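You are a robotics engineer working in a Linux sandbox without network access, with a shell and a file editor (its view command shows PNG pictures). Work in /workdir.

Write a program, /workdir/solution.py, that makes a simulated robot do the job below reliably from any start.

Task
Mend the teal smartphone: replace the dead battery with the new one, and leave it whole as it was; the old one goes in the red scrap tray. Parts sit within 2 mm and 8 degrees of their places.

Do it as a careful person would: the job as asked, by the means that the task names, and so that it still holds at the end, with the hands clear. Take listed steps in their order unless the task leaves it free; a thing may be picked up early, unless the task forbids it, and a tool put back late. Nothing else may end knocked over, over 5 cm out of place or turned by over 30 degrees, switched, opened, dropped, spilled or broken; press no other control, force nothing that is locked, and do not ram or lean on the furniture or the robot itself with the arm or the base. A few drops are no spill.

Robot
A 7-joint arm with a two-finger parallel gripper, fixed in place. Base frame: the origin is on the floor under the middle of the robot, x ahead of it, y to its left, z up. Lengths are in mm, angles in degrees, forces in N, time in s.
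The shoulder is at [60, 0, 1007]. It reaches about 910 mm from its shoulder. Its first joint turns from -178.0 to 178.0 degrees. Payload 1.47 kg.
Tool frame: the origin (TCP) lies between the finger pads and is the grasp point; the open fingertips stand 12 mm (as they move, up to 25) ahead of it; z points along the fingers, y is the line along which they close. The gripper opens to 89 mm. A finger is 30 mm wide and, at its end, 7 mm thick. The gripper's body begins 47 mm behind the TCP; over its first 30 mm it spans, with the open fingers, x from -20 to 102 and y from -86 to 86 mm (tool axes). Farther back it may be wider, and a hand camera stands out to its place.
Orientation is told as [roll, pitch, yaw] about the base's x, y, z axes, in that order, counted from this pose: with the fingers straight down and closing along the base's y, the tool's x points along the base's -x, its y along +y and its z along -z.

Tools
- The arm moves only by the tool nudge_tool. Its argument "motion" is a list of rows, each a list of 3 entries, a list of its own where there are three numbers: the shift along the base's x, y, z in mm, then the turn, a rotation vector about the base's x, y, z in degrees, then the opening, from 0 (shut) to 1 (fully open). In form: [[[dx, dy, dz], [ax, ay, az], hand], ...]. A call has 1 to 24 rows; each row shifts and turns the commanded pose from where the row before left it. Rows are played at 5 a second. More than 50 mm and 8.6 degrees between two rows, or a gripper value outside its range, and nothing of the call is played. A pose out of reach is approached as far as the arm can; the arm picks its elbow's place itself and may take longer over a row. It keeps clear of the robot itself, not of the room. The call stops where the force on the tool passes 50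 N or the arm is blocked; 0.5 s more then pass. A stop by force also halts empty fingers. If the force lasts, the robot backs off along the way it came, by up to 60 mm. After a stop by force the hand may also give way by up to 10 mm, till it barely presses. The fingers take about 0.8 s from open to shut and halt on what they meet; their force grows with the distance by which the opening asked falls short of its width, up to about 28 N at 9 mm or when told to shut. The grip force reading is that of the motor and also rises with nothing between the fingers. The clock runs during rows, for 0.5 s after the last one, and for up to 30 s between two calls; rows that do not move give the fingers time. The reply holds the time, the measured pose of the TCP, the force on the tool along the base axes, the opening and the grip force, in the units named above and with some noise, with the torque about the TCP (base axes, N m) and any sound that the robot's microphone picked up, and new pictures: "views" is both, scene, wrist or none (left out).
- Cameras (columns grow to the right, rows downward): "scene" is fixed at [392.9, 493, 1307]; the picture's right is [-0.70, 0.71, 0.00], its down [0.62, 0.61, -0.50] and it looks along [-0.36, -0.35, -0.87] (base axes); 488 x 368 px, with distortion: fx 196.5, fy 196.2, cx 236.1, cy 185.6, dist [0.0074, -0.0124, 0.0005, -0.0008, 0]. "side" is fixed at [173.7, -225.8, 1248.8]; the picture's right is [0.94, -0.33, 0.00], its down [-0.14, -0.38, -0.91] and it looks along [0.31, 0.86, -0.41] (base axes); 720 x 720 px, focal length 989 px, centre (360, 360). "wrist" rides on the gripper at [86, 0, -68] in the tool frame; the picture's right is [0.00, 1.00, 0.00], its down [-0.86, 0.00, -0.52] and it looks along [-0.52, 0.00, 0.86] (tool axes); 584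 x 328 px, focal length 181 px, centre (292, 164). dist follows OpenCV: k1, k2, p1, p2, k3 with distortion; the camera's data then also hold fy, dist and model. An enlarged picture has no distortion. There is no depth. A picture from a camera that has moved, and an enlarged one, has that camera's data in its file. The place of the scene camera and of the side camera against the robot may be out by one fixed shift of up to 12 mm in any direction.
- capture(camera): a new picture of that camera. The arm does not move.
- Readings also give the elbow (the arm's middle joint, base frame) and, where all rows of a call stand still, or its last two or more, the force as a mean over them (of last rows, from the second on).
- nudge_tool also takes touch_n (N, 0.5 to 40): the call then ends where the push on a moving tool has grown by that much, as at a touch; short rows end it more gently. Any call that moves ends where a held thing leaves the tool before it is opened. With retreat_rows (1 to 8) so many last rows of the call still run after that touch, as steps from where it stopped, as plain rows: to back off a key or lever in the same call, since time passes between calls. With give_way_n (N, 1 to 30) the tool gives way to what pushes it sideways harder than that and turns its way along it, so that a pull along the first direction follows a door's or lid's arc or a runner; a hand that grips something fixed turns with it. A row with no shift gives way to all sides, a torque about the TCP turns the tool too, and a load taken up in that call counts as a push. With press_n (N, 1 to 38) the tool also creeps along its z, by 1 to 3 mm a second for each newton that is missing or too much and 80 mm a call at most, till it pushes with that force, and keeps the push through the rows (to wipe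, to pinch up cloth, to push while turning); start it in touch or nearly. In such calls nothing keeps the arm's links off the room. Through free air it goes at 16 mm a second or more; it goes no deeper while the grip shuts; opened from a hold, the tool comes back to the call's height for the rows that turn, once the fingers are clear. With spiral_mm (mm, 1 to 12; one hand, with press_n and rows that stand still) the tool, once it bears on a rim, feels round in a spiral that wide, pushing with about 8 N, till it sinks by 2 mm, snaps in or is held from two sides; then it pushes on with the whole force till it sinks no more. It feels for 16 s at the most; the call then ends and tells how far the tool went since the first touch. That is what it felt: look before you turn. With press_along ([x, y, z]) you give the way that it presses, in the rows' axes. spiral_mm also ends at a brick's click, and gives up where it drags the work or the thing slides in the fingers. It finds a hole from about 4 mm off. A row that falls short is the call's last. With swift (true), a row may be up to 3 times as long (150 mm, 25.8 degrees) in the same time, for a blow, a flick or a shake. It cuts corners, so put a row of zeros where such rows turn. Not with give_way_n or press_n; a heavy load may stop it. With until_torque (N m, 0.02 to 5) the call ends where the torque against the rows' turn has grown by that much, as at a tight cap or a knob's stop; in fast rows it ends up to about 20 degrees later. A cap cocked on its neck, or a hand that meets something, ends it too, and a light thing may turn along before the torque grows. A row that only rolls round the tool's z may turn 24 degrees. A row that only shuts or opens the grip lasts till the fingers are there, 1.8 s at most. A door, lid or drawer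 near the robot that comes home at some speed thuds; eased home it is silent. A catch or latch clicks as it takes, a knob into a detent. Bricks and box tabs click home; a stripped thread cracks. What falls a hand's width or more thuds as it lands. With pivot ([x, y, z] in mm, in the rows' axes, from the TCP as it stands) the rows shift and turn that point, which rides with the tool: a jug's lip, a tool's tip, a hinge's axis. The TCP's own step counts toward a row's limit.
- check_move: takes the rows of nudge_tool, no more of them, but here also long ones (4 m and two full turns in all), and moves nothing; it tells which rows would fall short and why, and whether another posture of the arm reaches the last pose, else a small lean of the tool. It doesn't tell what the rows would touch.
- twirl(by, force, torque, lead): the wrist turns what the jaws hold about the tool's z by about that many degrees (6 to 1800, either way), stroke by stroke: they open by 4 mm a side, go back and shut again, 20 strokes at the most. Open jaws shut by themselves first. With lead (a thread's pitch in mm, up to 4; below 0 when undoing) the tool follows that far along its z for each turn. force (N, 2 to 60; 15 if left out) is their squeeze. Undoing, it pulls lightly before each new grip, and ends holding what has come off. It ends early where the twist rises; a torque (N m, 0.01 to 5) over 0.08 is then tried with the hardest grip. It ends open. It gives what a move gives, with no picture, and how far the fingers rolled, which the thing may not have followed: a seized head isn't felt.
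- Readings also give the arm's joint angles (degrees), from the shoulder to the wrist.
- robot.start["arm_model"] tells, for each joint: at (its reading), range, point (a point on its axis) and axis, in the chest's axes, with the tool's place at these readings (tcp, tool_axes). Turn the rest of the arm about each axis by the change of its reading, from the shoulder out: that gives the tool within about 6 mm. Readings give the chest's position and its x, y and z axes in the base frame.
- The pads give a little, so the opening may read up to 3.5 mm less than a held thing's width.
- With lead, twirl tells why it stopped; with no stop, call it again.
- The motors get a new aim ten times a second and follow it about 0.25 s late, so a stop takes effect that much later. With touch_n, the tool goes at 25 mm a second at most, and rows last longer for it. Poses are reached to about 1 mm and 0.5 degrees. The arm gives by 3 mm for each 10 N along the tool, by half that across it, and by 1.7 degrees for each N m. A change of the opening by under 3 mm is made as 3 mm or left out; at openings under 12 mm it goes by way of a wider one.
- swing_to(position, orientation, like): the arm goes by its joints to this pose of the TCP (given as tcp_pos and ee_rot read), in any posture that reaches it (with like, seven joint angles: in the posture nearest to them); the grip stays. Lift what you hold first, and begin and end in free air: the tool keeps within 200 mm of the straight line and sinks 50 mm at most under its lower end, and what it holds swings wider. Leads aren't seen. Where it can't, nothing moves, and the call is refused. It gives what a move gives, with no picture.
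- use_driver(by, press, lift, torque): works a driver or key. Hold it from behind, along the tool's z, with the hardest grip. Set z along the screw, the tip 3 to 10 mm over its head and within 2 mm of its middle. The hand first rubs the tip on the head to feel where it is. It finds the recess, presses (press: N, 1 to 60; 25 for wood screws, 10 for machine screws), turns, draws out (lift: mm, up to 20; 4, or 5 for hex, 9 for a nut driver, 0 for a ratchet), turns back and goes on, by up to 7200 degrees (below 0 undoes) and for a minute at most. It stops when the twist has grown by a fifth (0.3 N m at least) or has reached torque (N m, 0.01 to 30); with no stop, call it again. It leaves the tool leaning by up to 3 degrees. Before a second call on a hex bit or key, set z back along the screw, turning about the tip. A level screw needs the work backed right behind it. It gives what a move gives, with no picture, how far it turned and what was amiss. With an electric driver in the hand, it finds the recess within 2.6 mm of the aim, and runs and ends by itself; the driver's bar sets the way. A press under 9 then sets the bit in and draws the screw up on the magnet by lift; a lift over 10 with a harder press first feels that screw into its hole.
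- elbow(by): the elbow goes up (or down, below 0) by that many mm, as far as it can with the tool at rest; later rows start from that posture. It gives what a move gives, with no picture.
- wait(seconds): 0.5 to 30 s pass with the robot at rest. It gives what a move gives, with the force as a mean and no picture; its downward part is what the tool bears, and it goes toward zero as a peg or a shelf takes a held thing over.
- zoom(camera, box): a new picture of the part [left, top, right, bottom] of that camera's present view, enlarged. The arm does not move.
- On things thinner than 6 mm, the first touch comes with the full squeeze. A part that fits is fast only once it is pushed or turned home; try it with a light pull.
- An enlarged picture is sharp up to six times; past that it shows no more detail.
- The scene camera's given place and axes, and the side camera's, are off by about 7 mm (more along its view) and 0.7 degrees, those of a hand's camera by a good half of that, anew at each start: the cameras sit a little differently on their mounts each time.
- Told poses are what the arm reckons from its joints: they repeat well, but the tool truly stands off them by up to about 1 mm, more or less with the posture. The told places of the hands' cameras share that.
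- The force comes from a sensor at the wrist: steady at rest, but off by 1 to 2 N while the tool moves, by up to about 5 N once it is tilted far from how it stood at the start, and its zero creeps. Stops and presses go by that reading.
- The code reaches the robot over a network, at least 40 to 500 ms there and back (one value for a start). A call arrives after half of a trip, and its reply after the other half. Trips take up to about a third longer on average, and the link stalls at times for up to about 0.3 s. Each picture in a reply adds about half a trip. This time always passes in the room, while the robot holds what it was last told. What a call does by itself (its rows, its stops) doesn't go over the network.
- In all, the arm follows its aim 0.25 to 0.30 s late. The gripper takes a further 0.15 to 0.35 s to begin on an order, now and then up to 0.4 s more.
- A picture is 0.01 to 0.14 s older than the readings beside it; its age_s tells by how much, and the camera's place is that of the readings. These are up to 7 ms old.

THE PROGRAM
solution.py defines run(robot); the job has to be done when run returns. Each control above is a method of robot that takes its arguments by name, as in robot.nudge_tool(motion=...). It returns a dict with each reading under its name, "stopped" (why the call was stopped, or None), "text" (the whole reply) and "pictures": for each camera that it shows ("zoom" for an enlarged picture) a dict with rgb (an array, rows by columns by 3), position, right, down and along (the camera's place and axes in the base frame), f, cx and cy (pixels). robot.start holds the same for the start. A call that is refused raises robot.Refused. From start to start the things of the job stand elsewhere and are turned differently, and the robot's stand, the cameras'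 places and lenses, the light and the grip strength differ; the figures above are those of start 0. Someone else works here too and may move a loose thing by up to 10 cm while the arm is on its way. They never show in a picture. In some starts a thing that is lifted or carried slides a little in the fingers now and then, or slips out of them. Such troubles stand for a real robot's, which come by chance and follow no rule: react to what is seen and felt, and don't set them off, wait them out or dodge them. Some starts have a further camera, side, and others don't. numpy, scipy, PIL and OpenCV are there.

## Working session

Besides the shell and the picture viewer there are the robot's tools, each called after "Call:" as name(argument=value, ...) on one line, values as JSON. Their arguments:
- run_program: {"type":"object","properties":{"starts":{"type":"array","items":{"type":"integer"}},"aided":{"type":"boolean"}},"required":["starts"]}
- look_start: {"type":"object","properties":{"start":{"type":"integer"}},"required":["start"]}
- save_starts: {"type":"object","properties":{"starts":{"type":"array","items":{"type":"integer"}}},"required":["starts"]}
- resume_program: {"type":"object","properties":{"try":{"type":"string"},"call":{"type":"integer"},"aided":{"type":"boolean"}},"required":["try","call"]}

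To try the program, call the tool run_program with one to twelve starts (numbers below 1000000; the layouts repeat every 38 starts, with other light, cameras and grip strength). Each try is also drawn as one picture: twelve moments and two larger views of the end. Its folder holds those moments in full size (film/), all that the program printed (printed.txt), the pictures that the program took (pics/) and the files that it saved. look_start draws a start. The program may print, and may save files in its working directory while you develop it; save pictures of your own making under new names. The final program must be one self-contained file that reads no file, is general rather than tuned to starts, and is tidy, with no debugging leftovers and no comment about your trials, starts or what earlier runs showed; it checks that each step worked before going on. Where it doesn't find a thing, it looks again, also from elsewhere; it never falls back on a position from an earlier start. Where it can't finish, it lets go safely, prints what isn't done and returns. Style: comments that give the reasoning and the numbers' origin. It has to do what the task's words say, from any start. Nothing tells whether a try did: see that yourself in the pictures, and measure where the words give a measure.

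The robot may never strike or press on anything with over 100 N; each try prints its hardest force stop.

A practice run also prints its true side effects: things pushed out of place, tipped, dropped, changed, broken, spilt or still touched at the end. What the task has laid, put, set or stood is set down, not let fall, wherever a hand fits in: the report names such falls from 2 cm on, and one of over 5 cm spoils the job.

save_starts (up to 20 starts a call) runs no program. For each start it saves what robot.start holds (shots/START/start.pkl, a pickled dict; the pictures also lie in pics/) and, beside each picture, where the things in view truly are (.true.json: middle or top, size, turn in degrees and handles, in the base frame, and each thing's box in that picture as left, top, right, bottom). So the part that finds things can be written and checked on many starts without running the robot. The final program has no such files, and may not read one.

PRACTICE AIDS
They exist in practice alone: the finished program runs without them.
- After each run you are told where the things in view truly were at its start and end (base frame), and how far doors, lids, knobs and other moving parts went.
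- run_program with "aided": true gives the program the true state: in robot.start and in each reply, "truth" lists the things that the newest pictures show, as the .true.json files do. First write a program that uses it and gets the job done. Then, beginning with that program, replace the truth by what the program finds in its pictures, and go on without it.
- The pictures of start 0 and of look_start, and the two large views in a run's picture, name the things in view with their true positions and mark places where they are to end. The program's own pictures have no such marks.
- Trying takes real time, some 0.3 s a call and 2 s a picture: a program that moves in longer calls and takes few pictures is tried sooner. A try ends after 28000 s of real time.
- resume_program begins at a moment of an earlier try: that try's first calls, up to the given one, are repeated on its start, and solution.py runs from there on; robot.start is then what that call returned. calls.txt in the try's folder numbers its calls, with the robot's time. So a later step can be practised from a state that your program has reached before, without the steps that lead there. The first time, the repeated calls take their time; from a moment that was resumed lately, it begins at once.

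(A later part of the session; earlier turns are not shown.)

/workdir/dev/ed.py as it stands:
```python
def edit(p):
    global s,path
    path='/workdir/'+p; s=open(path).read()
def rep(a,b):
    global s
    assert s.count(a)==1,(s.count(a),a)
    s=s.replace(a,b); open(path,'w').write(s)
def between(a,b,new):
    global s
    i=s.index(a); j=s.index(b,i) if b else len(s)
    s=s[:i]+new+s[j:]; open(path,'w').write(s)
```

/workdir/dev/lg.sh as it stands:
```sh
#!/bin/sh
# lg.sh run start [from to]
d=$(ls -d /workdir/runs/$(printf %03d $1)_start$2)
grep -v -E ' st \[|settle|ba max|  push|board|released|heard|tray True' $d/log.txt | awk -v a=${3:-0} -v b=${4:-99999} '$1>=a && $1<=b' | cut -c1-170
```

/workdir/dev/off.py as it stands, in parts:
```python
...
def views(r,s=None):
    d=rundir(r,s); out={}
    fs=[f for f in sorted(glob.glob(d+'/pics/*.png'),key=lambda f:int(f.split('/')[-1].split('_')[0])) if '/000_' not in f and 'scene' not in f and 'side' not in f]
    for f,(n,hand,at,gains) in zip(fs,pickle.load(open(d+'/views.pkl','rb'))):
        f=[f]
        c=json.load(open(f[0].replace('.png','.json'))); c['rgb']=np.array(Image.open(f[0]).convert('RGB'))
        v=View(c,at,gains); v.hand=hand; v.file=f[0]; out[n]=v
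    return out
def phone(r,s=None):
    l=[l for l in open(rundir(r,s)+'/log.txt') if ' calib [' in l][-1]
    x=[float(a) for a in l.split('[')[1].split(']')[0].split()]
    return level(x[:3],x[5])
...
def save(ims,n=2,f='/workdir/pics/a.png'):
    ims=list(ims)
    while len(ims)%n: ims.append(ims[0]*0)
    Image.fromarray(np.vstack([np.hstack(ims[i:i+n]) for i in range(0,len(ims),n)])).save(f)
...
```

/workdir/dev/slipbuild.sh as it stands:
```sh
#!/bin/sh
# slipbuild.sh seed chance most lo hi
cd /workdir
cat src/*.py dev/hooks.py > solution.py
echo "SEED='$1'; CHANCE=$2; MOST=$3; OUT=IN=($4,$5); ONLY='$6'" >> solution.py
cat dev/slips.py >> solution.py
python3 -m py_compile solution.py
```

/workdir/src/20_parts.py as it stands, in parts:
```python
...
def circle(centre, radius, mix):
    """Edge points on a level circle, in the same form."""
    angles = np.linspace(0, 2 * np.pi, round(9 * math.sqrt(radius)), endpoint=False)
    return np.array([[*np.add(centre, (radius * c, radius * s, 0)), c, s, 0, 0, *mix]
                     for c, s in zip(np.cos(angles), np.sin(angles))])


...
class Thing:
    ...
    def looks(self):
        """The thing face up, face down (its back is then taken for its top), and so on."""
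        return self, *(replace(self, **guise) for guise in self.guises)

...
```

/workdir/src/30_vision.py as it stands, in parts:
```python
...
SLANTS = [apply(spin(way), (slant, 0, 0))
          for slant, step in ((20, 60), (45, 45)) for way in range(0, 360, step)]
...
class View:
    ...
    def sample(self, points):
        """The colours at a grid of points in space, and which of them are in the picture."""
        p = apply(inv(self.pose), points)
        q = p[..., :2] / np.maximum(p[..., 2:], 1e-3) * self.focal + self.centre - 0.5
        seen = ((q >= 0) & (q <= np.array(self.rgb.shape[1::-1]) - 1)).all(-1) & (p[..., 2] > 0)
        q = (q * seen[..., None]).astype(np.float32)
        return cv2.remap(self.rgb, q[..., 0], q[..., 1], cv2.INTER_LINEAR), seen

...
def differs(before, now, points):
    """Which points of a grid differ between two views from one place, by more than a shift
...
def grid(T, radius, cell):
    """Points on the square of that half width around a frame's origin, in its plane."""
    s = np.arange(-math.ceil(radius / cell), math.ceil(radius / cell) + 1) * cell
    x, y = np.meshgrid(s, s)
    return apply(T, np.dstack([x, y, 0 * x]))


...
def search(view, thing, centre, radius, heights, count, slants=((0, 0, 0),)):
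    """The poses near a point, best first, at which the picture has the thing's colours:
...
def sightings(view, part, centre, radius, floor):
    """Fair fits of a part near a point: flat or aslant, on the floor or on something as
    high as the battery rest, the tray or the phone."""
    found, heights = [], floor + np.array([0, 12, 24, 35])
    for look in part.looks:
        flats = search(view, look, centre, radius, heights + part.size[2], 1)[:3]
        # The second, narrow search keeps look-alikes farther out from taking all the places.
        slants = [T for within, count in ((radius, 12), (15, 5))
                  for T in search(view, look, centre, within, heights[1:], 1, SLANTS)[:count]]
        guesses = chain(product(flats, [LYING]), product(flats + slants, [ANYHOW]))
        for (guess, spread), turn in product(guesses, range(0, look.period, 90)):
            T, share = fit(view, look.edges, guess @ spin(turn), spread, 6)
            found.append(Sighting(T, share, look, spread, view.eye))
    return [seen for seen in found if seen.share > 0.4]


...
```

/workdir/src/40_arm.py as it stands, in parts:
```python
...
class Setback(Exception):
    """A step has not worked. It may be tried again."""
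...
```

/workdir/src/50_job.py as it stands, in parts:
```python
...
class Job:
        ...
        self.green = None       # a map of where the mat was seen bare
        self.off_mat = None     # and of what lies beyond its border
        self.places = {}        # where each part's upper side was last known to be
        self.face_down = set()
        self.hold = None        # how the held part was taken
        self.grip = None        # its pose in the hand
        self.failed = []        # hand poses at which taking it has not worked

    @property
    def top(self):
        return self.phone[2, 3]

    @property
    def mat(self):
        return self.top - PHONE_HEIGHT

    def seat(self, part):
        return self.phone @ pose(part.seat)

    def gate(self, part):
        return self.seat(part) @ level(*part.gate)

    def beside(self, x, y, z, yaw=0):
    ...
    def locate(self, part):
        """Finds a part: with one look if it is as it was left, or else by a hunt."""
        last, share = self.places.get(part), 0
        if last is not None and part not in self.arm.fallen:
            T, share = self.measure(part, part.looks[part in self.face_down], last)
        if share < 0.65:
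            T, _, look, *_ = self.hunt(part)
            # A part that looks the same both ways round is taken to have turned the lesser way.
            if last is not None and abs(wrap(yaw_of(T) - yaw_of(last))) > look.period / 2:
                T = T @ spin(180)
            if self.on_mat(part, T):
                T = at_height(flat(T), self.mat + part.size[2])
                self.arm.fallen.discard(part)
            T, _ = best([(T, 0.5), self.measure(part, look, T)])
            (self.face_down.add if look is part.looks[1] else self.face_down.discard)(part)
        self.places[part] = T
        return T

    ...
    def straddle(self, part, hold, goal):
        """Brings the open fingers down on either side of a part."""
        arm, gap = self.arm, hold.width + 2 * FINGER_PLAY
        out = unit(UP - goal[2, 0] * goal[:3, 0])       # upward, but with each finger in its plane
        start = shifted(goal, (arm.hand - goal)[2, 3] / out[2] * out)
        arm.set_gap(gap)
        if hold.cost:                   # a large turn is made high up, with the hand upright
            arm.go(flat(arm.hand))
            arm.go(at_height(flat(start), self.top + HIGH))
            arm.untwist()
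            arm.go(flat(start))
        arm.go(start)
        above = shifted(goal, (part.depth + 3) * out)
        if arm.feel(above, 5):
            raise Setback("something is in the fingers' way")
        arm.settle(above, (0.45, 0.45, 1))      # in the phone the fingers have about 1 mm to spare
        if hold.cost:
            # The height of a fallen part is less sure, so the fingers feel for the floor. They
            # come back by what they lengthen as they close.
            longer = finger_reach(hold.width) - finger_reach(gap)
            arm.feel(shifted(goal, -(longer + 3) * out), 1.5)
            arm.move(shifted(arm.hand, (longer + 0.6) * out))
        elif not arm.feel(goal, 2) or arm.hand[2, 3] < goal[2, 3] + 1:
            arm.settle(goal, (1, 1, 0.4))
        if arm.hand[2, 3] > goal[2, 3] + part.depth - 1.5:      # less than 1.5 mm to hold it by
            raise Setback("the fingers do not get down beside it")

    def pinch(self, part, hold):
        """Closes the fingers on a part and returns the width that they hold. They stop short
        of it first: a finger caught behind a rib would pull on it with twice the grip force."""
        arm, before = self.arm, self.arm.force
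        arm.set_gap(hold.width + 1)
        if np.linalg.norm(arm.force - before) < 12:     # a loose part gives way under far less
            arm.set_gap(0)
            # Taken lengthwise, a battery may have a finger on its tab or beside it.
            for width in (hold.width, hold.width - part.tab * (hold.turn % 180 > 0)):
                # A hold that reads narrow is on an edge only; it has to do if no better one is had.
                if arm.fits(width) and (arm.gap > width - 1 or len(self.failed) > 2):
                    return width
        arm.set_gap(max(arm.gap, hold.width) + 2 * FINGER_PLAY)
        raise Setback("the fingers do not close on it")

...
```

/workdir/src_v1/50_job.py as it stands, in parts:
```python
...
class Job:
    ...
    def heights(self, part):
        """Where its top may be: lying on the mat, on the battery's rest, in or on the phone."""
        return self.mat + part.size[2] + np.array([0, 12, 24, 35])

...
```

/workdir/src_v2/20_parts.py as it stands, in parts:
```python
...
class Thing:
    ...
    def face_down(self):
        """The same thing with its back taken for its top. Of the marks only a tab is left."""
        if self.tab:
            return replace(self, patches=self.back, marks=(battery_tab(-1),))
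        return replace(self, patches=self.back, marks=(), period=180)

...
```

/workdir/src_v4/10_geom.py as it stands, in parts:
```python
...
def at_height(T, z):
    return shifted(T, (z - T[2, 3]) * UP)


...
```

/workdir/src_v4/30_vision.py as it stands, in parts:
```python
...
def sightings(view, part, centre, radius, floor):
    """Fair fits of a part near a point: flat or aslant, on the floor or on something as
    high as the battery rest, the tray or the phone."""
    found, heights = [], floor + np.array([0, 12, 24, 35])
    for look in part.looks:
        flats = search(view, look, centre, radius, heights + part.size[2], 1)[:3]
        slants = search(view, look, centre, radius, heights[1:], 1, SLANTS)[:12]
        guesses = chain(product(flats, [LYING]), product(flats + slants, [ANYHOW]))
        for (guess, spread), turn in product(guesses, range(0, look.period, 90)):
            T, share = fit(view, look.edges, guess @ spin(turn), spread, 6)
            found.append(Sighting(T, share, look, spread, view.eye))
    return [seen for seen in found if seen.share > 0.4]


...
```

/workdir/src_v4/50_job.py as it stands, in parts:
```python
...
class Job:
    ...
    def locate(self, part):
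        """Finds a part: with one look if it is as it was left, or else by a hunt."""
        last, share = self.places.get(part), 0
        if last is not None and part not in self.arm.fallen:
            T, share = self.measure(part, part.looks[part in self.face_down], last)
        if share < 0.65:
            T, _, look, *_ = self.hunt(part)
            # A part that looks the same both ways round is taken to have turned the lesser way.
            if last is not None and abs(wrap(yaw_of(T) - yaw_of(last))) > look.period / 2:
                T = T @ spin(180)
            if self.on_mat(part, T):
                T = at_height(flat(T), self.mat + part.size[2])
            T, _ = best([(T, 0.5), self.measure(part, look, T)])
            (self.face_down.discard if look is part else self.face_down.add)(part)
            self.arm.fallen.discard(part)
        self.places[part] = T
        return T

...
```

```bash
cd /workdir && cat dev/chg.py dev/off.py dev/crop.py dev/sheet.py; for s in 25 5 59; do echo == $s; grep -n -E 'capture' runs/045_start$s/calls.txt | sed -n 1,30p | cut -c1-60 | tr '\n' ';' | cut -c1-900; echo; done
```

```text
exec(open('/workdir/dev/off.py').read())
import re
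def differs(before,now,points):
    (a,s1),(b,s2)=before.sample(points),now.sample(points)
    k=np.ones((3,3),np.uint8)
    out=np.maximum(np.maximum(b-cv2.dilate(a,k),cv2.erode(a,k)-b),np.maximum(a-cv2.dilate(b,k),cv2.erode(b,k)-a)).max(-1)
    return ((out>THR)&s1&s2).astype(np.float32)
THR=15
def changes(pairs,P,part,count=3):
    layers=np.array([grid(at_height(P,z),280,2) for z in P[2,3]-39+np.arange(4,45,8)])
    size=math.sqrt(part.size[0]*part.size[1])
    sc=[]
    for pts in layers:
        m=np.sort([differs(a,b,pts) for a,b in pairs],axis=0)
        sc.append(ndimage.gaussian_filter(m[:-1].mean(0),size/3/2))
    sc=np.array(sc); out=[]
    for _ in range(count):
        i=np.unravel_index(sc.argmax(),sc.shape); out.append((sc[i],layers[i]))
        sc[np.linalg.norm((layers-layers[i])[...,:2],axis=-1)<max(part.size)*0.7]=0
    return out
PARTS={p.name:p for p in (COVER,COIL,BRACKET,DEAD_BATTERY,NEW_BATTERY)}
if __name__=='__main__':
  for d in sys.argv[1:]:
    r,s=int(d.split('/')[1][:3]),int(d.split('start')[1])
    try: V=views(r,s); P=phone(r,s)
    except Exception as e: continue
    ns=[n for n in sorted(V) if 'wrist' in V[n].file]
    rel={n:apply(inv(P),V[n].hand[:3,3]) for n in ns}
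    isk=lambda n,k: np.linalg.norm(rel[n]-(-LOOKOUTS[k][0],*LOOKOUTS[k][1:3]))<25
    surveys=[ns[i:i+3] for i in range(len(ns)-2) if all(isk(ns[i+k],k) for k in range(3)) and ns[i+2]-ns[i]<8]
    L=open(d+'/log.txt').read().split('\n')
    for j,l in enumerate(L):
        if 'Setback' in l and ('slipped' in l or 'close' in l):
            n=int(re.search(r'#(\d+)',l)[1])
            nxt=[x for x in L[j:] if re.search(r'(sight|measure) .*T\[',x)]
            if not nxt: continue
            name=re.search(r'(?:sight|measure) ([a-z ]+?) (?:\[|none)',nxt[0])[1]; tr=nxt[0].split('T[')[1]
            b=[x for x in surveys if x[2]<n]; a=[x for x in surveys if x[0]>n]
            if not(a and b): continue
            c=changes([(V[x],V[y]) for x,y in zip(b[-1],a[0])],P,PARTS[name])
            t=np.array([float(x) for x in tr.split(']')[0].split(',')])
            print(r,s,n,name[:7],tr,' | '.join('%.2f %s'%(q,(apply(inv(P),p)-t).round().astype(int).tolist()) for q,p in c))
import sys,time,json,pickle,glob
from PIL import Image
for f in ('10_geom','20_parts','30_vision','40_arm','45_holds','50_job'): exec(open(f'/workdir/src/{f}.py').read())
np.set_printoptions(precision=2, suppress=True, linewidth=200)
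def rundir(r,s=None): return sorted(glob.glob(f'/workdir/runs/{r:03d}_start{"*" if s is None else s}'))[0]
def views(r,s=None):
    d=rundir(r,s); out={}
    fs=[f for f in sorted(glob.glob(d+'/pics/*.png'),key=lambda f:int(f.split('/')[-1].split('_')[0])) if '/000_' not in f and 'scene' not in f and 'side' not in f]
    for f,(n,hand,at,gains) in zip(fs,pickle.load(open(d+'/views.pkl','rb'))):
        f=[f]
        c=json.load(open(f[0].replace('.png','.json'))); c['rgb']=np.array(Image.open(f[0]).convert('RGB'))
        v=View(c,at,gains); v.hand=hand; v.file=f[0]; out[n]=v
    return out
def phone(r,s=None):
    l=[l for l in open(rundir(r,s)+'/log.txt') if ' calib [' in l][-1]
    x=[float(a) for a in l.split('[')[1].split(']')[0].split()]
    return level(x[:3],x[5])
def project(v,P):
    p=apply(inv(v.pose),P); return p[:,:2]/p[:,2:]*v.focal+v.centre
def draw(v,edges,T,scale=1,reach=1.5,gain=1):
    im=cv2.resize(np.clip(v.rgb*gain,0,255).astype(np.uint8),None,fx=scale,fy=scale)
    p,m,al,_=silhouette(edges,T,v.eye); px=np.linalg.norm(p-v.eye,axis=1).mean()/v.focal
    off,st=match(v,p,m,al,edges[:,7:],reach,px)
    for q,q2,o,s in zip(project(v,p)*scale,project(v,p+off[:,None]*m)*scale,off,st):
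        ok=s>7 and abs(o)<max(.3,px)
        cv2.circle(im,(int(q[0]),int(q[1])),1,(0,255,0) if ok else (255,0,255),-1)
        if not ok and s>7: cv2.circle(im,(int(q2[0]),int(q2[1])),1,(255,255,0),-1)
    return im,off,st
def save(ims,n=2,f='/workdir/pics/a.png'):
    ims=list(ims)
    while len(ims)%n: ims.append(ims[0]*0)
    Image.fromarray(np.vstack([np.hstack(ims[i:i+n]) for i in range(0,len(ims),n)])).save(f)
def sides(v,T,e,reach):
    p,m,al,_=silhouette(e,T,v.eye); px=np.linalg.norm(p-v.eye,axis=1).mean()/v.focal
    off,st=match(v,p,m,al,e[:,7:],reach,px); out=(e[:,3:5]@T[:3,:2].T); off=off/(m*out).sum(1)
    r=[]
    for n in ((-1,0),(1,0),(0,1),(0,-1)):
        k=(e[:,3]==n[0])&(e[:,4]==n[1])
        if k.any(): r.append(f'{np.median((e[k,:2]@np.abs(n))+off[k]*sum(n)):6.2f}({np.median(st[k]):3.0f})')
    return ' '.join(r)
def events(kind,part,runs):
    """(run, start, call, numbers) of the log lines of that kind."""
    for r in runs:
        for d in sorted(glob.glob(f'/workdir/runs/{r:03d}_start*')):
            s=int(d.split('start')[-1])
            for l in open(d+'/log.txt'):
                if f' {kind} {part} [' in l:
                    yield r,s,int(l.split('#')[1].split()[0]),np.array(l.split('[')[1].split(']')[0].split(),float)
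_V={}
def view(r,s,n):
    if (r,s) not in _V: _V.clear(); _V[r,s]=views(r,s)
    return _V[r,s][n]
exec(open('/workdir/dev/off.py').read())
# crop.py half r,s,n,u,v,z ...
half=float(sys.argv[1]); ims=[]
for a in sys.argv[2:]:
    r,s,n,u,v,z=map(float,a.split(',')); r,s,n=int(r),int(s),int(n)
    V=views(r,s) if (r,s) not in _V else _V[r,s]; _V[r,s]=V; k=max(k for k in V if k<=n); w=V[k]
    P=apply(phone(r,s),[(u,v,z)]); q=project(w,P)[0]; sc=w.focal/np.linalg.norm(P[0]-w.eye)
    f=200/(half*sc); M=np.array([[f,0,200-f*q[0]],[0,f,200-f*q[1]]])
    im=cv2.warpAffine(np.clip(w.rgb,0,255).astype(np.uint8),M,(400,400),flags=cv2.INTER_CUBIC); cv2.putText(im,f'{r}/{s}/{k}',(4,14),0,.5,(255,255,0)); ims.append(im)
save(ims,3)
import sys,glob
from PIL import Image, ImageDraw
run=sys.argv[1]; cols=3; w=440; ims=[]
for n in map(int,sys.argv[2:]):
    f=glob.glob(f'/workdir/runs/{run}/pics/{n:03d}_*.png')[0]
    im=Image.open(f).convert('RGB'); im=im.resize((w,int(w*im.height/im.width))); ImageDraw.Draw(im).text((4,4),f.split('/')[-1],fill=(255,255,0)); ims.append(im)
h=max(i.height for i in ims); S=Image.new('RGB',(w*cols,h*((len(ims)+cols-1)//cols)))
for k,i in enumerate(ims): S.paste(i,((k%cols)*w,(k//cols)*h))
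S.save('/workdir/pics/a.png')
== 25
2:2 1.3 s capture;6:6 5.1 s capture;8:8 8.8 s capture;13:13 15.9 s capture;33:33 46.7 s capture;35:35 48.8 s capture;37:37 51.0 s capture;62:62 87.8 s capture;64:64 89.9 s capture;66:66 92.1 s capture;102:102 139.8 s capture;104:104 141.9 s capture;106:106 144.3 s capture;131:131 178.8 s capture;133:133 181.1 s capture;135:135 183.6 s capture;144:144 220.8 s capture;148:148 228.1 s capture;158:158 269.4 s capture;166:166 298.6 s capture;178:178 340.0 s capture;187:187 370.7 s capture;194:194 390.6 s capture;196:196 392.8 s capture;198:198 395.1 s capture;207:207 435.9 s capture;211:211 443.6 s capture;229:229 511.9 s capture;237:237 544.5 s capture;249:249 591.1 s capture;

== 5
2:2 1.2 s capture;6:6 6.3 s capture;26:26 34.4 s capture;28:28 36.2 s capture;30:30 38.4 s capture;63:63 80.2 s capture;65:65 82.2 s capture;67:67 84.3 s capture;94:94 118.7 s capture;96:96 120.6 s capture;98:98 122.7 s capture;119:119 150.8 s capture;121:121 152.7 s capture;124:124 156.1 s capture;133:133 192.0 s capture;137:137 199.5 s capture;146:146 230.8 s capture;155:155 261.0 s capture;165:165 291.7 s capture;175:175 323.8 s capture;192:192 381.3 s capture;202:202 420.4 s capture;212:212 452.7 s capture;220:220 477.5 s capture;231:231 518.6 s capture;257:257 608.0 s capture;262:262 613.9 s capture;264:264 615.9 s capture;273:273 650.7 s capture;277:277 658.2 s capture;

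== 59
2:2 1.6 s capture;6:6 9.1 s capture;26:26 43.6 s capture;28:28 46.2 s capture;30:30 48.9 s capture;61:61 98.0 s capture;63:63 100.5 s capture;65:65 103.2 s capture;88:88 139.6 s capture;90:90 142.1 s capture;92:92 144.8 s capture;99:99 170.8 s capture;138:138 263.2 s capture;140:140 265.7 s capture;142:142 268.4 s capture;163:163 302.2 s capture;165:165 304.7 s capture;167:167 307.4 s capture;173:173 333.4 s capture;190:190 402.1 s capture;198:198 437.1 s capture;220:220 531.2 s capture;229:229 564.0 s capture;242:242 614.2 s capture;270:270 743.2 s capture;292:292 827.9 s capture;307:307 886.0 s capture;330:330 985.6 s capture;345:345 1049.5 s capture;348:348 1052.7 s capture;
```

```bash
cd /workdir && cat > dev/chg2.py <<'EOF'
exec(open('/workdir/dev/off.py').read())
ims=[]
for s,b,a,t in ((25,(102,104,106),(131,133,135),(-34,25,-15)),(5,(94,96,98),(119,121,124),(66,0,-30)),(59,(138,140,142),(163,165,167),(-64,19,-34))):
    V=views(45,s); P=phone(45,s)
    pts=grid(at_height(P,P[2,3]+t[2]),110,0.75)
    for x,y in zip(b,a):
        im=np.clip(V[y].sample(pts)[0],0,255).astype(np.uint8)[::-1].copy()
        ims.append(im)
    p2=grid(at_height(P,P[2,3]+t[2]),110,2)
    d=np.dstack([differs(V[x],V[y],p2) for x,y in zip(b,a)]).astype(np.uint8)[::-1]*255
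    d=cv2.resize(d,im.shape[:2],interpolation=cv2.INTER_NEAREST)
    c=(int(im.shape[0]/2+t[0]/.75),int(im.shape[0]/2-t[1]/.75)); cv2.circle(d,c,30,(255,255,0),1)
    ims.append(d)
save(ims,4)
EOF
python3 dev/chg2.py
```

```text
(no output)
```

View /workdir/pics/a.png

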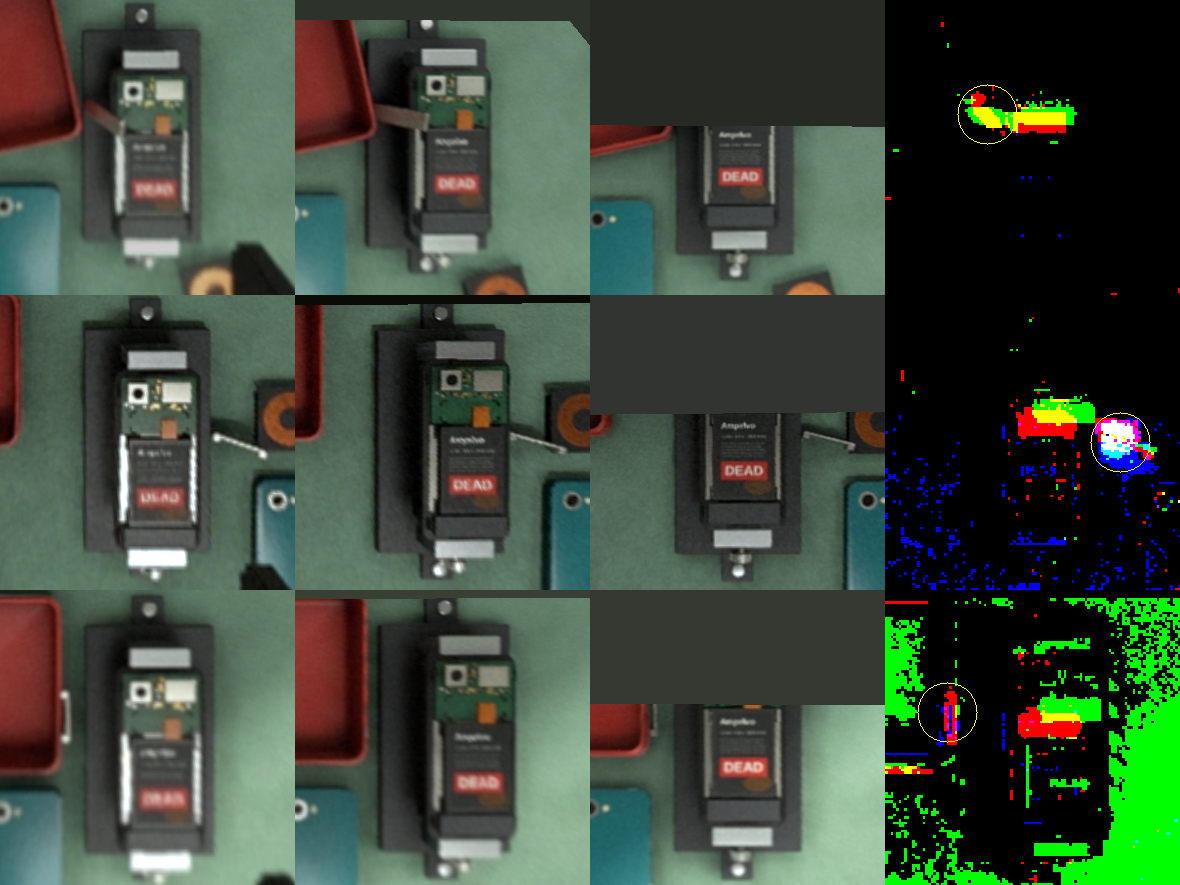

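```bash
cd /workdir && cp -r src src_v5_thirdlook && cp src_v4/20_parts.py src/20_parts.py && cat > /tmp/e.py <<'EOF'
exec(open('/workdir/dev/ed.py').read())
edit('src/30_vision.py')
rep('''        # The second, narrow search keeps look-alikes farther out from taking all the places.
        slants = [T for within, count in ((radius, 12), (15, 5))
                  for T in search(view, look, centre, within, heights[1:], 1, SLANTS)[:count]]
''','''        slants = search(view, look, centre, radius, heights[1:], 1, SLANTS)[:12]
''')
edit('src/50_job.py')
rep('''(self.face_down.add if look is part.looks[1] else self.face_down.discard)(part)''','''(self.face_down.discard if look is part else self.face_down.add)(part)''')
EOF
python3 /tmp/e.py && diff -ru src_v4 src | grep -E '^[+-]' | wc -l && sh dev/slipbuild.sh r46 0.3 2 25 110
```

```text
133
```

Call:
run_program(starts=[78,79,80,81,82,83,84,85], aided=true)

```text
start 78: the program ran to its end; ended at 1083 s after 637 calls; force stops 0; side effects: none; picture: runs/046_start78/film.png
truly, at the start (base frame, mm): new battery middle [277.0, 384.0, 754.0], turned 78.0 degrees; smartphone cover middle [318.0, 545.0, 775.0], turned 45.0 degrees; red scrap tray top [166.0, 477.0, 744.0], turned 45.0 degrees; scrap tray middle [166.0, 477.0, 752.0], turned 45.0 degrees; battery rest middle [284.0, 383.0, 746.0], turned 78.0 degrees; smartphone leaflet middle [175.0, 771.0, 873.0], turned 41.0 degrees
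truly, at the end (base frame, mm): new battery middle [322.0, 540.0, 773.0], turned 45.0 degrees; smartphone cover middle [318.0, 545.0, 775.0], turned 45.0 degrees; dead battery middle [167.0, 478.0, 746.0], turned -45.0 degrees; red scrap tray top [166.0, 477.0, 744.0], turned 45.0 degrees; scrap tray middle [166.0, 477.0, 752.0], turned 45.0 degrees; battery rest middle [284.0, 383.0, 746.0], turned 78.0 degrees; smartphone leaflet middle [175.0, 771.0, 873.0], turned 41.0 degrees
[drop new bat in 102] | the fingers do not close on it | [drop cover in 62] cpu 158

start 79: the program ran to its end; ended at 648 s after 483 calls; force stops 0; side effects: none; picture: runs/046_start79/film.png
truly, at the start (base frame, mm): new battery middle [334.0, 414.0, 754.0], turned 34.0 degrees; smartphone cover middle [424.0, 580.0, 775.0], turned 45.0 degrees; red scrap tray top [272.0, 513.0, 744.0], turned 45.0 degrees; scrap tray middle [272.0, 513.0, 752.0], turned 45.0 degrees; battery rest middle [337.0, 408.0, 746.0], turned 34.0 degrees; smartphone leaflet middle [286.0, 830.0, 873.0], turned 43.0 degrees
truly, at the end (base frame, mm): new battery middle [428.0, 576.0, 773.0], turned 45.0 degrees; smartphone cover middle [424.0, 580.0, 775.0], turned 45.0 degrees; dead battery middle [272.0, 513.0, 746.0], turned -45.0 degrees; red scrap tray top [272.0, 513.0, 744.0], turned 45.0 degrees; scrap tray middle [272.0, 513.0, 752.0], turned 45.0 degrees; battery rest middle [337.0, 408.0, 746.0], turned 34.0 degrees; smartphone leaflet middle [286.0, 830.0, 873.0], turned 43.0 degrees
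[drop coil pl out 107] | [drop cover in 138] cpu 74

start 80: the program ran to its end; ended at 598 s after 426 calls; force stops 0; side effects: none; picture: runs/046_start80/film.png
truly, at the start (base frame, mm): new battery middle [370.0, 330.0, 754.0], turned 76.0 degrees; smartphone cover middle [424.0, 509.0, 775.0], turned 45.0 degrees; red scrap tray top [272.0, 442.0, 744.0], turned 45.0 degrees; battery rest middle [376.0, 328.0, 746.0], turned 76.0 degrees; scrap tray middle [272.0, 442.0, 752.0], turned 45.0 degrees
truly, at the end (base frame, mm): new battery middle [428.0, 505.0, 773.0], turned 45.0 degrees; smartphone cover middle [424.0, 509.0, 775.0], turned 45.0 degrees; dead battery middle [278.0, 447.0, 746.0], turned -45.0 degrees; red scrap tray top [272.0, 442.0, 744.0], turned 45.0 degrees; scrap tray middle [272.0, 442.0, 752.0], turned 45.0 degrees; battery rest middle [376.0, 328.0, 746.0], turned 76.0 degrees; smartphone leaflet middle [239.0, 681.0, 873.0], turned 40.0 degrees
 cpu 38

start 81: the program ran to its end; ended at 903 s after 596 calls; force stops 0; side effects: none; picture: runs/046_start81/film.png
truly, at the start (base frame, mm): new battery middle [317.0, 319.0, 754.0], turned 59.0 degrees; smartphone cover middle [354.0, 509.0, 775.0], turned 45.0 degrees; red scrap tray top [202.0, 442.0, 744.0], turned 45.0 degrees; door lever middle [-271.0, 467.0, 1021.0], turned to -0.0 degrees (shut 0.0, open 40.0); scrap tray middle [202.0, 442.0, 752.0], turned 45.0 degrees
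truly, at the end (base frame, mm): new battery middle [357.0, 505.0, 773.0], turned 45.0 degrees; smartphone cover middle [354.0, 509.0, 775.0], turned 45.0 degrees; dead battery middle [202.0, 442.0, 746.0], turned -45.0 degrees; red scrap tray top [201.0, 442.0, 744.0], turned 45.0 degrees; scrap tray middle [201.0, 442.0, 752.0], turned 45.0 degrees; battery rest middle [323.0, 316.0, 746.0], turned 59.0 degrees; smartphone leaflet middle [199.0, 722.0, 873.0], turned 49.0 degrees
truly, parts that move: door lever turns from 0 (shut) to 40 (open) degrees: -0 at the start, -0 to -0 on the way, -0 at the end
[drop dead ba out 83] | the fingers do not get down beside it | [drop coil pl in 60] cpu 162

start 82: the program ran to its end; ended at 676 s after 364 calls; force stops 0; side effects: none; picture: runs/046_start82/film.png
truly, at the start (base frame, mm): new battery middle [277.0, 387.0, 754.0], turned 62.0 degrees; smartphone cover middle [283.0, 580.0, 775.0], turned 45.0 degrees; red scrap tray top [131.0, 513.0, 744.0], turned 45.0 degrees; battery rest middle [283.0, 384.0, 746.0], turned 62.0 degrees; scrap tray middle [131.0, 513.0, 752.0], turned 45.0 degrees
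truly, at the end (base frame, mm): new battery middle [277.0, 387.0, 754.0], turned 62.0 degrees; coil plate middle [243.0, 478.0, 743.0], turned 44.0 degrees; smartphone cover middle [430.0, 591.0, 744.0], turned 45.0 degrees; dead battery middle [224.0, 537.0, 745.0], turned 49.0 degrees; red scrap tray top [131.0, 513.0, 744.0], turned 45.0 degrees; scrap tray middle [131.0, 513.0, 752.0], turned 45.0 degrees; battery rest middle [283.0, 384.0, 746.0], turned 62.0 degrees; smartphone leaflet middle [81.0, 741.0, 873.0], turned 44.0 degrees; polishing cloth middle [511.0, 831.0, 758.0], its own corners [[567.0, 819.0, 741.0], [554.0, 898.0, 751.0], [384.0, 826.0, 741.0], [526.0, 770.0, 741.0]], 24% lying open
[drop dead ba out 93] | the fingers do not get down beside it | Not done: put the dead battery in the scrap tray; fit the new battery; refit the connector bracket; refit the coil plate; refit the cover; see that the dead battery is still in the tray cpu 187

start 83: the program ran to its end; ended at 784 s after 489 calls; force stops 0; side effects: none; picture: runs/046_start83/film.png
truly, at the start (base frame, mm): new battery middle [382.0, 293.0, 754.0], turned 46.0 degrees; smartphone cover middle [460.0, 474.0, 775.0], turned 45.0 degrees; red scrap tray top [308.0, 407.0, 744.0], turned 45.0 degrees; scrap tray middle [308.0, 407.0, 752.0], turned 45.0 degrees; smartphone leaflet middle [242.0, 629.0, 873.0], turned 49.0 degrees; battery rest middle [387.0, 289.0, 746.0], turned 46.0 degrees; door lever middle [-165.0, 432.0, 1021.0], turned to -0.0 degrees (shut 0.0, open 40.0)
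truly, at the end (base frame, mm): new battery middle [463.0, 470.0, 773.0], turned 45.0 degrees; smartphone cover middle [460.0, 474.0, 775.0], turned 45.0 degrees; dead battery middle [314.0, 413.0, 746.0], turned -45.0 degrees; red scrap tray top [308.0, 407.0, 744.0], turned 45.0 degrees; scrap tray middle [308.0, 407.0, 752.0], turned 45.0 degrees; battery rest middle [387.0, 289.0, 746.0], turned 46.0 degrees; smartphone leaflet middle [242.0, 629.0, 873.0], turned 49.0 degrees
truly, parts that move: door lever turns from 0 (shut) to 40 (open) degrees: -0 at the start, -0 to -0 on the way, -0 at the end
[drop new bat in 104] cpu 81

start 84: the program ran to its end; ended at 771 s after 493 calls; force stops 0; side effects: none; picture: runs/046_start84/film.png
truly, at the start (base frame, mm): new battery middle [233.0, 279.0, 754.0], turned 26.0 degrees; smartphone cover middle [318.0, 474.0, 775.0], turned 45.0 degrees; red scrap tray top [166.0, 407.0, 744.0], turned 45.0 degrees; door lever middle [-307.0, 432.0, 1021.0], turned to -0.0 degrees (shut 0.0, open 40.0); smartphone leaflet middle [160.0, 653.0, 873.0], turned 44.0 degrees; scrap tray middle [166.0, 407.0, 752.0], turned 45.0 degrees
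truly, at the end (base frame, mm): new battery middle [322.0, 470.0, 773.0], turned 45.0 degrees; smartphone cover middle [318.0, 474.0, 775.0], turned 45.0 degrees; dead battery middle [167.0, 407.0, 746.0], turned -45.0 degrees; red scrap tray top [166.0, 406.0, 744.0], turned 45.0 degrees; scrap tray middle [166.0, 406.0, 752.0], turned 45.0 degrees; battery rest middle [236.0, 274.0, 746.0], turned 26.0 degrees; smartphone leaflet middle [160.0, 653.0, 873.0], turned 44.0 degrees
truly, parts that move: door lever turns from 0 (shut) to 40 (open) degrees: -0 at the start, -0 to -0 on the way, -0 at the end
[drop dead ba out 104] cpu 90

start 85: the program ran to its end; ended at 892 s after 548 calls; force stops 0; side effects: none; picture: runs/046_start85/film.png
truly, at the start (base frame, mm): new battery middle [288.0, 306.0, 754.0], turned 47.0 degrees; smartphone cover middle [353.0, 509.0, 775.0], turned 45.0 degrees; red scrap tray top [201.0, 442.0, 744.0], turned 45.0 degrees; battery rest middle [293.0, 301.0, 746.0], turned 47.0 degrees
truly, at the end (base frame, mm): new battery middle [357.0, 505.0, 773.0], turned 45.0 degrees; smartphone cover middle [353.0, 509.0, 775.0], turned 45.0 degrees; dead battery middle [202.0, 443.0, 746.0], turned -45.0 degrees; red scrap tray top [201.0, 442.0, 744.0], turned 45.0 degrees; scrap tray middle [201.0, 442.0, 752.0], turned 45.0 degrees; battery rest middle [293.0, 301.0, 746.0], turned 47.0 degrees; smartphone leaflet middle [177.0, 683.0, 873.0], turned 46.0 degrees
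[drop cover out 119] | [drop dead ba out 77] cpu 122
```

```bash
cd /workdir && sh dev/lg.sh 46 82 200 700 | cut -c1-150
```

```text
   200 #155   shut 43 42.5 [ 0.06 -0.29  0.  ]
   202 #156   shut 0 41.9 [-0.2  -0.52  0.22]
   203 #157 picked dead battery [-0.07  0.02 -0.18 -0.27 -0.   -0.13] 41.9
   206 #159 DROP dead battery out [-85.  25.   9.  -0.   0. -47.]
   212 #162 >> Setback (put the dead battery in the scrap tray): it slipped out of the fingers
   254 #177 sight dead battery [-71.4   3.5 -31.8  -7.2   0.5   3.4] q0.75 m0.68  n 466 T[-72, 10, -34] y4 t6
   268 #179 measure dead battery [-71.1   3.7 -31.7  -7.2   0.5   3.5] q0.71 n 2 T[-72, 10, -34] y4 t6
   268 #180 HOLD dead battery turn 270 [-0.  0.] cost 4.0 slope 7
   291 #195 >> Setback (put the dead battery in the scrap tray): the fingers do not get down beside it
   321 #209 sight dead battery [-71.5   3.5 -31.9  -7.3   0.    3.5] q0.74 m0.69  n 321 T[-72, 10, -34] y4 t6
   336 #211 measure dead battery [-71.5   3.9 -31.9  -7.3   0.    3.5] q0.69 n 2 T[-72, 10, -34] y4 t6
   336 #212 HOLD dead battery turn 270 [12. 30.] cost 4.8 slope 31
   355 #223 >> Setback (put the dead battery in the scrap tray): the fingers do not get down beside it
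   388 #237 sight dead battery [-71.3   3.8 -31.4  -7.3   0.3   3.5] q0.74 m0.69  n 320 T[-72, 10, -34] y4 t6
   401 #239 measure dead battery [-71.3   3.7 -31.4  -7.3   0.3   3.5] q0.68 n 2 T[-72, 10, -34] y4 t6
   401 #240 HOLD dead battery turn 0 [-12. -30.] cost 4.8 slope 37
   417 #249 >> Setback (put the dead battery in the scrap tray): the fingers do not get down beside it
   446 #262 sight dead battery [-71.4   3.6 -31.6  -7.    0.3   3.5] q0.73 m0.68  n 322 T[-72, 10, -34] y4 t6
   459 #264 measure dead battery [-71.2   3.8 -31.6  -7.    0.3   3.5] q0.69 n 2 T[-72, 10, -34] y4 t6
   459 #265 HOLD dead battery turn 270 [ 12. -30.] cost 5.0 slope 31
   478 #275 >> Setback (put the dead battery in the scrap tray): the fingers do not get down beside it
   510 #289 sight dead battery [-71.6   3.5 -32.   -7.2   0.3   3.5] q0.71 m0.66  n 321 T[-72, 10, -34] y4 t6
   523 #291 measure dead battery [-71.1   3.6 -32.   -7.2   0.3   3.6] q0.68 n 2 T[-72, 10, -34] y4 t6
   523 #292 HOLD dead battery turn 270 [ 5. 45.] cost 5.0 slope 45
   549 #309 >> Setback (put the dead battery in the scrap tray): the fingers do not get down beside it
   580 #323 sight dead battery [-71.4   3.7 -31.4  -7.2   0.8   3.4] q0.71 m0.66  n 318 T[-72, 10, -34] y4 t6
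   595 #325 measure dead battery [-71.2   4.  -31.4  -7.2   0.8   3.5] q0.68 n 2 T[-72, 10, -34] y4 t6
   595 #326 HOLD dead battery turn 0 [-30. -15.] cost 4.8 slope 22
   610 #336 >> Setback (put the dead battery in the scrap tray): the fingers do not get down beside it
   638 #349 sight dead battery [-71.5   3.7 -31.5  -7.9   1.1   3.4] q0.74 m0.69  n 324 T[-72, 10, -34] y4 t6
   654 #351 measure dead battery [-71.3   4.  -31.6  -7.8   1.1   3.4] q0.61 n 2 T[-72, 10, -34] y4 t6
   654 #352 HOLD dead battery turn 270 [  4. -30.] cost 4.8 slope 32
   674 #363 >> Setback (put the dead battery in the scrap tray): the fingers do not get down beside it
   674 #363 >> Not done: put the dead battery in the scrap tray; fit the new battery; refit the connector bracket; refit the coil plate; refit the cov
   676 #364 >> Done: stand clear
```

View /workdir/runs/046_start82/film.png

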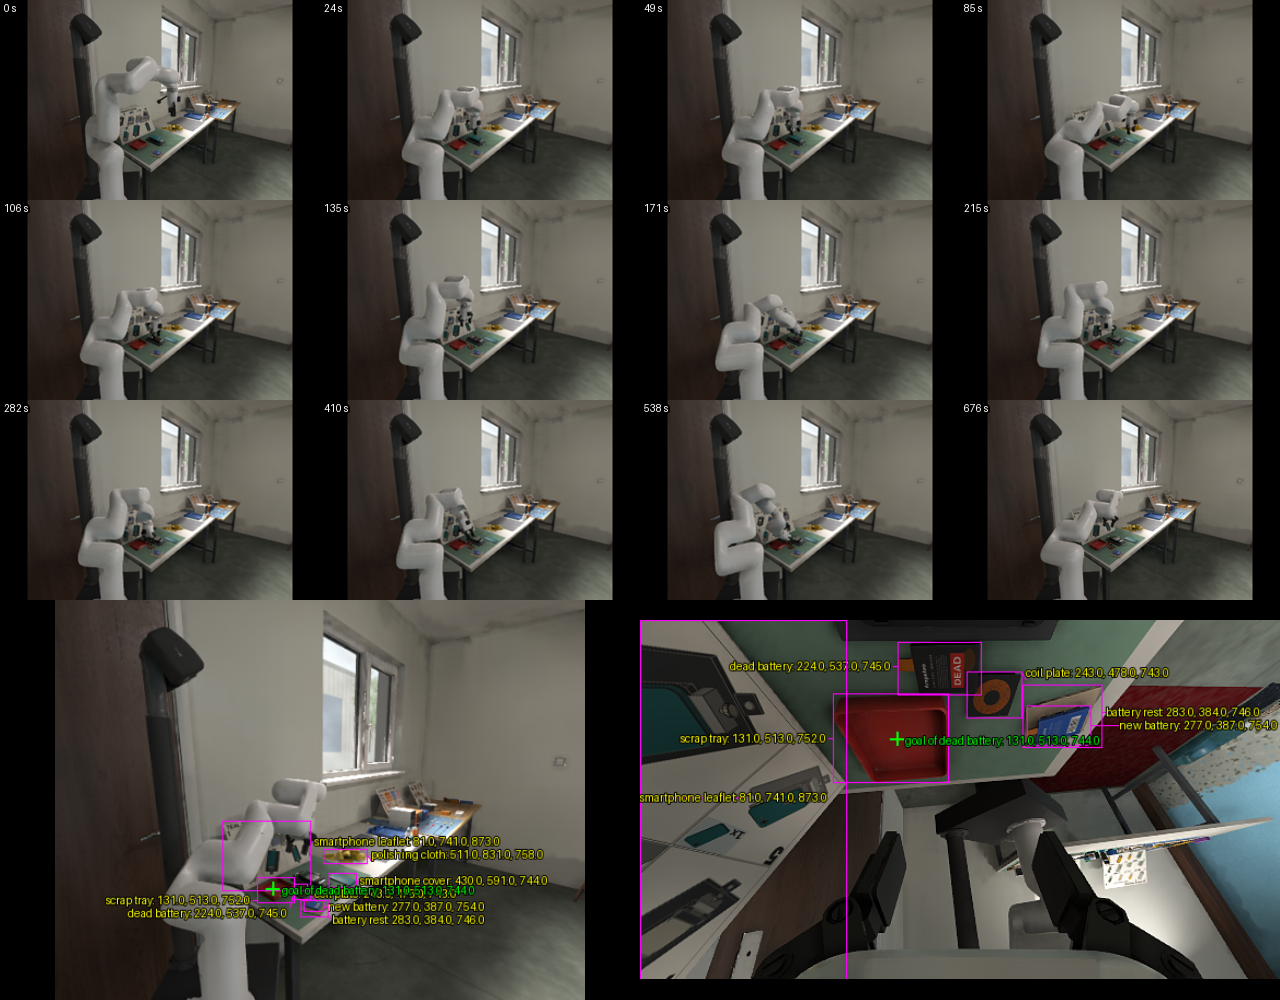

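```bash
cd /workdir && sed -n '1,400p' runs/046_start82/joints.txt | awk '($1>=186 && $1<=196)||($1>=218&&$1<=224)||($1>=244&&$1<=250)' | cut -c1-90; grep -n -E '^(18[6-9]|19[0-6]) ' runs/046_start82/calls.txt | cut -c1-200; python3 dev/crop.py 70 46,82,179,-71,4,-32 46,82,177,-71,4,-32 46,82,172,-71,4,-32
```

```text
186 nudge_tool [223.3, 540.1, 767.9] [7.5, -0.9, -131.9] [80.7, 36.0, -6.4, 100.7, -3.3, 4
187 nudge_tool [223.3, 540.1, 768.2] [7.1, -0.5, -131.4] [80.6, 35.6, -6.3, 101.4, -3.4, 4
188 nudge_tool [223.2, 538.8, 768.2] [7.2, -0.5, -131.4] [80.6, 35.5, -6.3, 101.7, -3.5, 4
189 nudge_tool [222.2, 539.8, 768.2] [7.5, -0.9, -131.9] [80.8, 35.9, -6.4, 100.8, -3.4, 4
190 nudge_tool [223.4, 539.9, 768.2] [7.1, -0.5, -131.4] [80.6, 35.6, -6.3, 101.5, -3.5, 4
191 nudge_tool [223.1, 538.4, 768.1] [7.2, -0.5, -131.4] [80.6, 35.4, -6.3, 101.8, -3.5, 4
192 nudge_tool [222.3, 539.7, 768.1] [7.0, -1.2, -131.4] [80.3, 35.9, -6.0, 100.8, -3.1, 4
193 nudge_tool [223.3, 538.8, 761.5] [7.3, -0.8, -131.8] [80.5, 36.4, -6.2, 101.2, -3.4, 4
194 nudge_tool [223.4, 538.7, 761.4] [7.2, -0.7, -131.8] [80.4, 36.3, -6.1, 101.5, -3.4, 4
195 nudge_tool [223.5, 538.5, 764.6] [7.2, -0.7, -131.8] [80.5, 36.0, -6.2, 101.4, -3.4, 4
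196 nudge_tool [223.1, 538.7, 830.0] [7.2, -0.6, -131.8] [80.3, 29.4, -5.9, 100.0, -4.0, 5
218 nudge_tool [224.2, 552.5, 829.7] [8.0, 29.7, -127.7] [94.9, 22.2, -20.3, 121.9, -42.7,
219 nudge_tool [229.2, 549.4, 773.2] [8.3, 29.3, -127.4] [97.9, 31.0, -25.2, 121.1, -44.9,
220 nudge_tool [229.3, 548.1, 773.5] [8.3, 29.2, -127.4] [98.0, 30.9, -25.4, 121.4, -45.0,
221 nudge_tool [230.3, 548.2, 766.3] [8.3, 29.2, -127.5] [98.2, 32.1, -25.8, 121.0, -45.3,
222 nudge_tool [230.3, 548.1, 766.6] [8.7, 29.5, -127.3] [98.9, 32.3, -26.5, 121.0, -45.8,
223 nudge_tool [230.3, 548.2, 770.0] [8.8, 29.5, -127.2] [98.9, 31.7, -26.3, 121.2, -45.7,
224 nudge_tool [229.7, 548.2, 828.9] [8.6, 29.8, -127.3] [96.5, 22.2, -22.6, 122.6, -42.3,
244 nudge_tool [236.2, 528.2, 828.8] [0.0, -0.3, -41.7] [73.1, 25.8, -1.7, 106.3, 0.6, 47.
245 nudge_tool [236.5, 527.4, 829.4] [-0.8, -37.1, -41.1] [90.6, 42.7, -9.9, 82.2, -23.7, 
246 nudge_tool [236.4, 527.6, 780.4] [-0.8, -37.1, -41.1] [89.8, 47.3, -9.2, 82.7, -24.0, 
247 nudge_tool [236.5, 527.6, 775.5] [-0.5, -37.3, -41.3] [89.8, 47.8, -9.2, 82.7, -24.2, 
248 nudge_tool [236.4, 527.6, 775.5] [-0.5, -37.3, -41.3] [89.8, 47.8, -9.2, 82.7, -24.2, 
249 nudge_tool [236.5, 527.7, 777.8] [-0.5, -37.3, -41.3] [89.8, 47.6, -9.2, 82.7, -24.2, 
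250 nudge_tool [236.6, 527.6, 828.9] [-0.5, -37.3, -41.3] [89.8, 42.8, -8.8, 82.1, -24.5, 
186:186 280.4 s nudge_tool
187:187 281.3 s nudge_tool
188:188 282.2 s nudge_tool
189:189 283.1 s nudge_tool
190:190 284.0 s nudge_tool
191:191 284.9 s nudge_tool
192:192 285.9 s nudge_tool
193:193 288.1 s nudge_tool
194:194 289.5 s nudge_tool
195:195 290.6 s nudge_tool
196:196 291.9 s nudge_tool
```

```bash
cd /workdir && cat > /tmp/e.py <<'EOF'
exec(open('/workdir/dev/ed.py').read())
edit('src/50_job.py')
rep('''        if arm.hand[2, 3] > goal[2, 3] + part.depth - 1.5:      # less than 1.5 mm to hold it by
            raise Setback("the fingers do not get down beside it")
''','''        # It takes 1.5 mm to hold a part by. One that is hemmed in is pinched with less in the
        # end: even a miss shifts it to where there may be more room.
        if arm.hand[2, 3] > goal[2, 3] + part.depth - 1.5 and not (hold.cost and self.hard_to_get):
            raise Setback("the fingers do not get down beside it")
''')
rep('''(arm.gap > width - 1 or len(self.failed) > 2)''','''(arm.gap > width - 1 or self.hard_to_get)''')
rep('''    def seat(self, part):
''','''    @property
    def hard_to_get(self):
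        """Whether two holds have failed before the one that is being tried."""
        return len(self.failed) > 2

    def seat(self, part):
''')
EOF
python3 /tmp/e.py && sh dev/slipbuild.sh r46 0.3 2 25 110 && sh dev/lg.sh 46 81 200 520 | grep -E 'DROP|sight|HOLD|>>|straddle|shut' | cut -c1-150; sh dev/lg.sh 46 78 250 700 | grep -E 'DROP|sight|HOLD|>>|straddle|shut' | cut -c1-150
```

```text
   214 #159 sight dead battery [-74.1   2.5 -32.1  -4.7   0.7  -4.4] q0.87 m0.81  n 315 T[-75, 9, -36] y-4 t5
   228 #162 HOLD dead battery turn 270 [18. 15.] cost 4.5 slope 15
   248 #175 >> Setback (put the dead battery in the scrap tray): the fingers do not get down beside it
   278 #191 sight dead battery [-74.    2.3 -31.7  -4.7   0.2  -4.2] q0.75 m0.70  n 317 T[-75, 9, -36] y-4 t5
   292 #194 HOLD dead battery turn 0 [-30. -15.] cost 4.8 slope 20
   309 #207 >> Setback (put the dead battery in the scrap tray): the fingers do not get down beside it
   339 #222 sight dead battery [-74.2   2.4 -31.9  -4.6  -0.1  -4.2] q0.75 m0.70  n 314 T[-75, 9, -36] y-4 t5
   354 #225 HOLD dead battery turn 270 [ -2. -15.] cost 4.5 slope 15
   370 #234 straddle [ 0.53  0.22  0.5  -0.38  0.22 -0.26] F [-0.5 -0.1  0. ]
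   371 #235   shut 72.2 72.0 [-0.42 -0.11 -0.13]
   373 #236   shut 0 70.8 [-0.38 -0.15  0.03]
   414 #253 sight dead battery [ -67.  -132.7  -34.2   -0.1    0.1   14.5] q0.87 m0.87  n 337 T[-70, -126, -38] y15 t0
   442 #266   shut 43 42.8 [-0.25 -0.13 -0.16]
   443 #267   shut 0 42.0 [-0.31 -0.19  0.11]
   472 #288 >> Done: put the dead battery in the scrap tray
   500 #300 sight new battery [-158.6 -115.8  -23.    -0.1    0.    13.6] q0.96 m0.96  n 385 T[-161, -109, -26] y14 t0
   273 #179 sight new battery [-138.9  -90.6  -22.9   -0.1    0.    33.2] q0.97 m0.97  n 381 T[-143, -85, -25] y33 t0
   296 #187   shut 43 42.9 [0.43 0.09 0.05]
   298 #188   shut 0 42.0 [0.45 0.11 0.2 ]
   303 #191 DROP new battery in [-89. -63.   9.  -0.  -0.  22.]
   309 #194 >> Setback (fit the new battery): it slipped out of the fingers
   335 #207 sight new battery [-88.8 -62.9 -30.2  -0.2   0.1  22.3] q0.93 m0.93  n 365 T[-92, -57, -32] y22 t1
   349 #210 HOLD new battery turn 270 [12.  0.] cost 4.2 slope 0
   366 #218 straddle [ 0.    0.62 -2.57 -0.11 -0.07  0.28] F [ 0.3  0.  -0.2]
   367 #219   shut 72.2 72.8 [ 0.29  0.16 -0.09]
   369 #220   shut 0 70.8 [0.35 0.17 0.11]
   409 #236 sight new battery [ -52.6 -140.5  -34.2   -0.     0.1  -89.6] q0.92 m0.92  n 384 T[-45, -140, -37] y-90 t0
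   445 #253   shut 43 42.9 [0.34 0.19 0.16]
   447 #254   shut 0 42.0 [0.34 0.2  0.24]
   494 #290 >> Done: fit the new battery
   528 #314   shut 37 37.1 [ 0.72 -0.27 -0.26]
   530 #315   shut 0 36.0 [ 0.68 -0.27 -0.15]
   587 #357 >> Done: refit the connector bracket
   619 #381   shut 49 48.7 [ 0.39 -0.16  0.17]
   620 #382   shut 0 0.0 [ 0.34 -0.07  0.29]
   622 #383   shut 57.0 57.1 [ 0.4  -0.01  0.19]
   622 #383 >> Setback (refit the coil plate): the fingers do not close on it
   666 #401 sight coil plate [ 22.2  58.3 -29.8   0.   -0.1  90. ] q0.43 m0.47 DOWN n 168 T[166, 64, -36] y-89 t0
   683 #406 sight coil plate none at [116.  32. -35.] n 16 T[166, 64, -36] y-89 t0
   696 #410 sight coil plate [ 39.8  57.1 -16.1   0.    0.   89.4] q0.26 m0.39 DOWN n 82 T[166, 64, -36] y-89 t0
```

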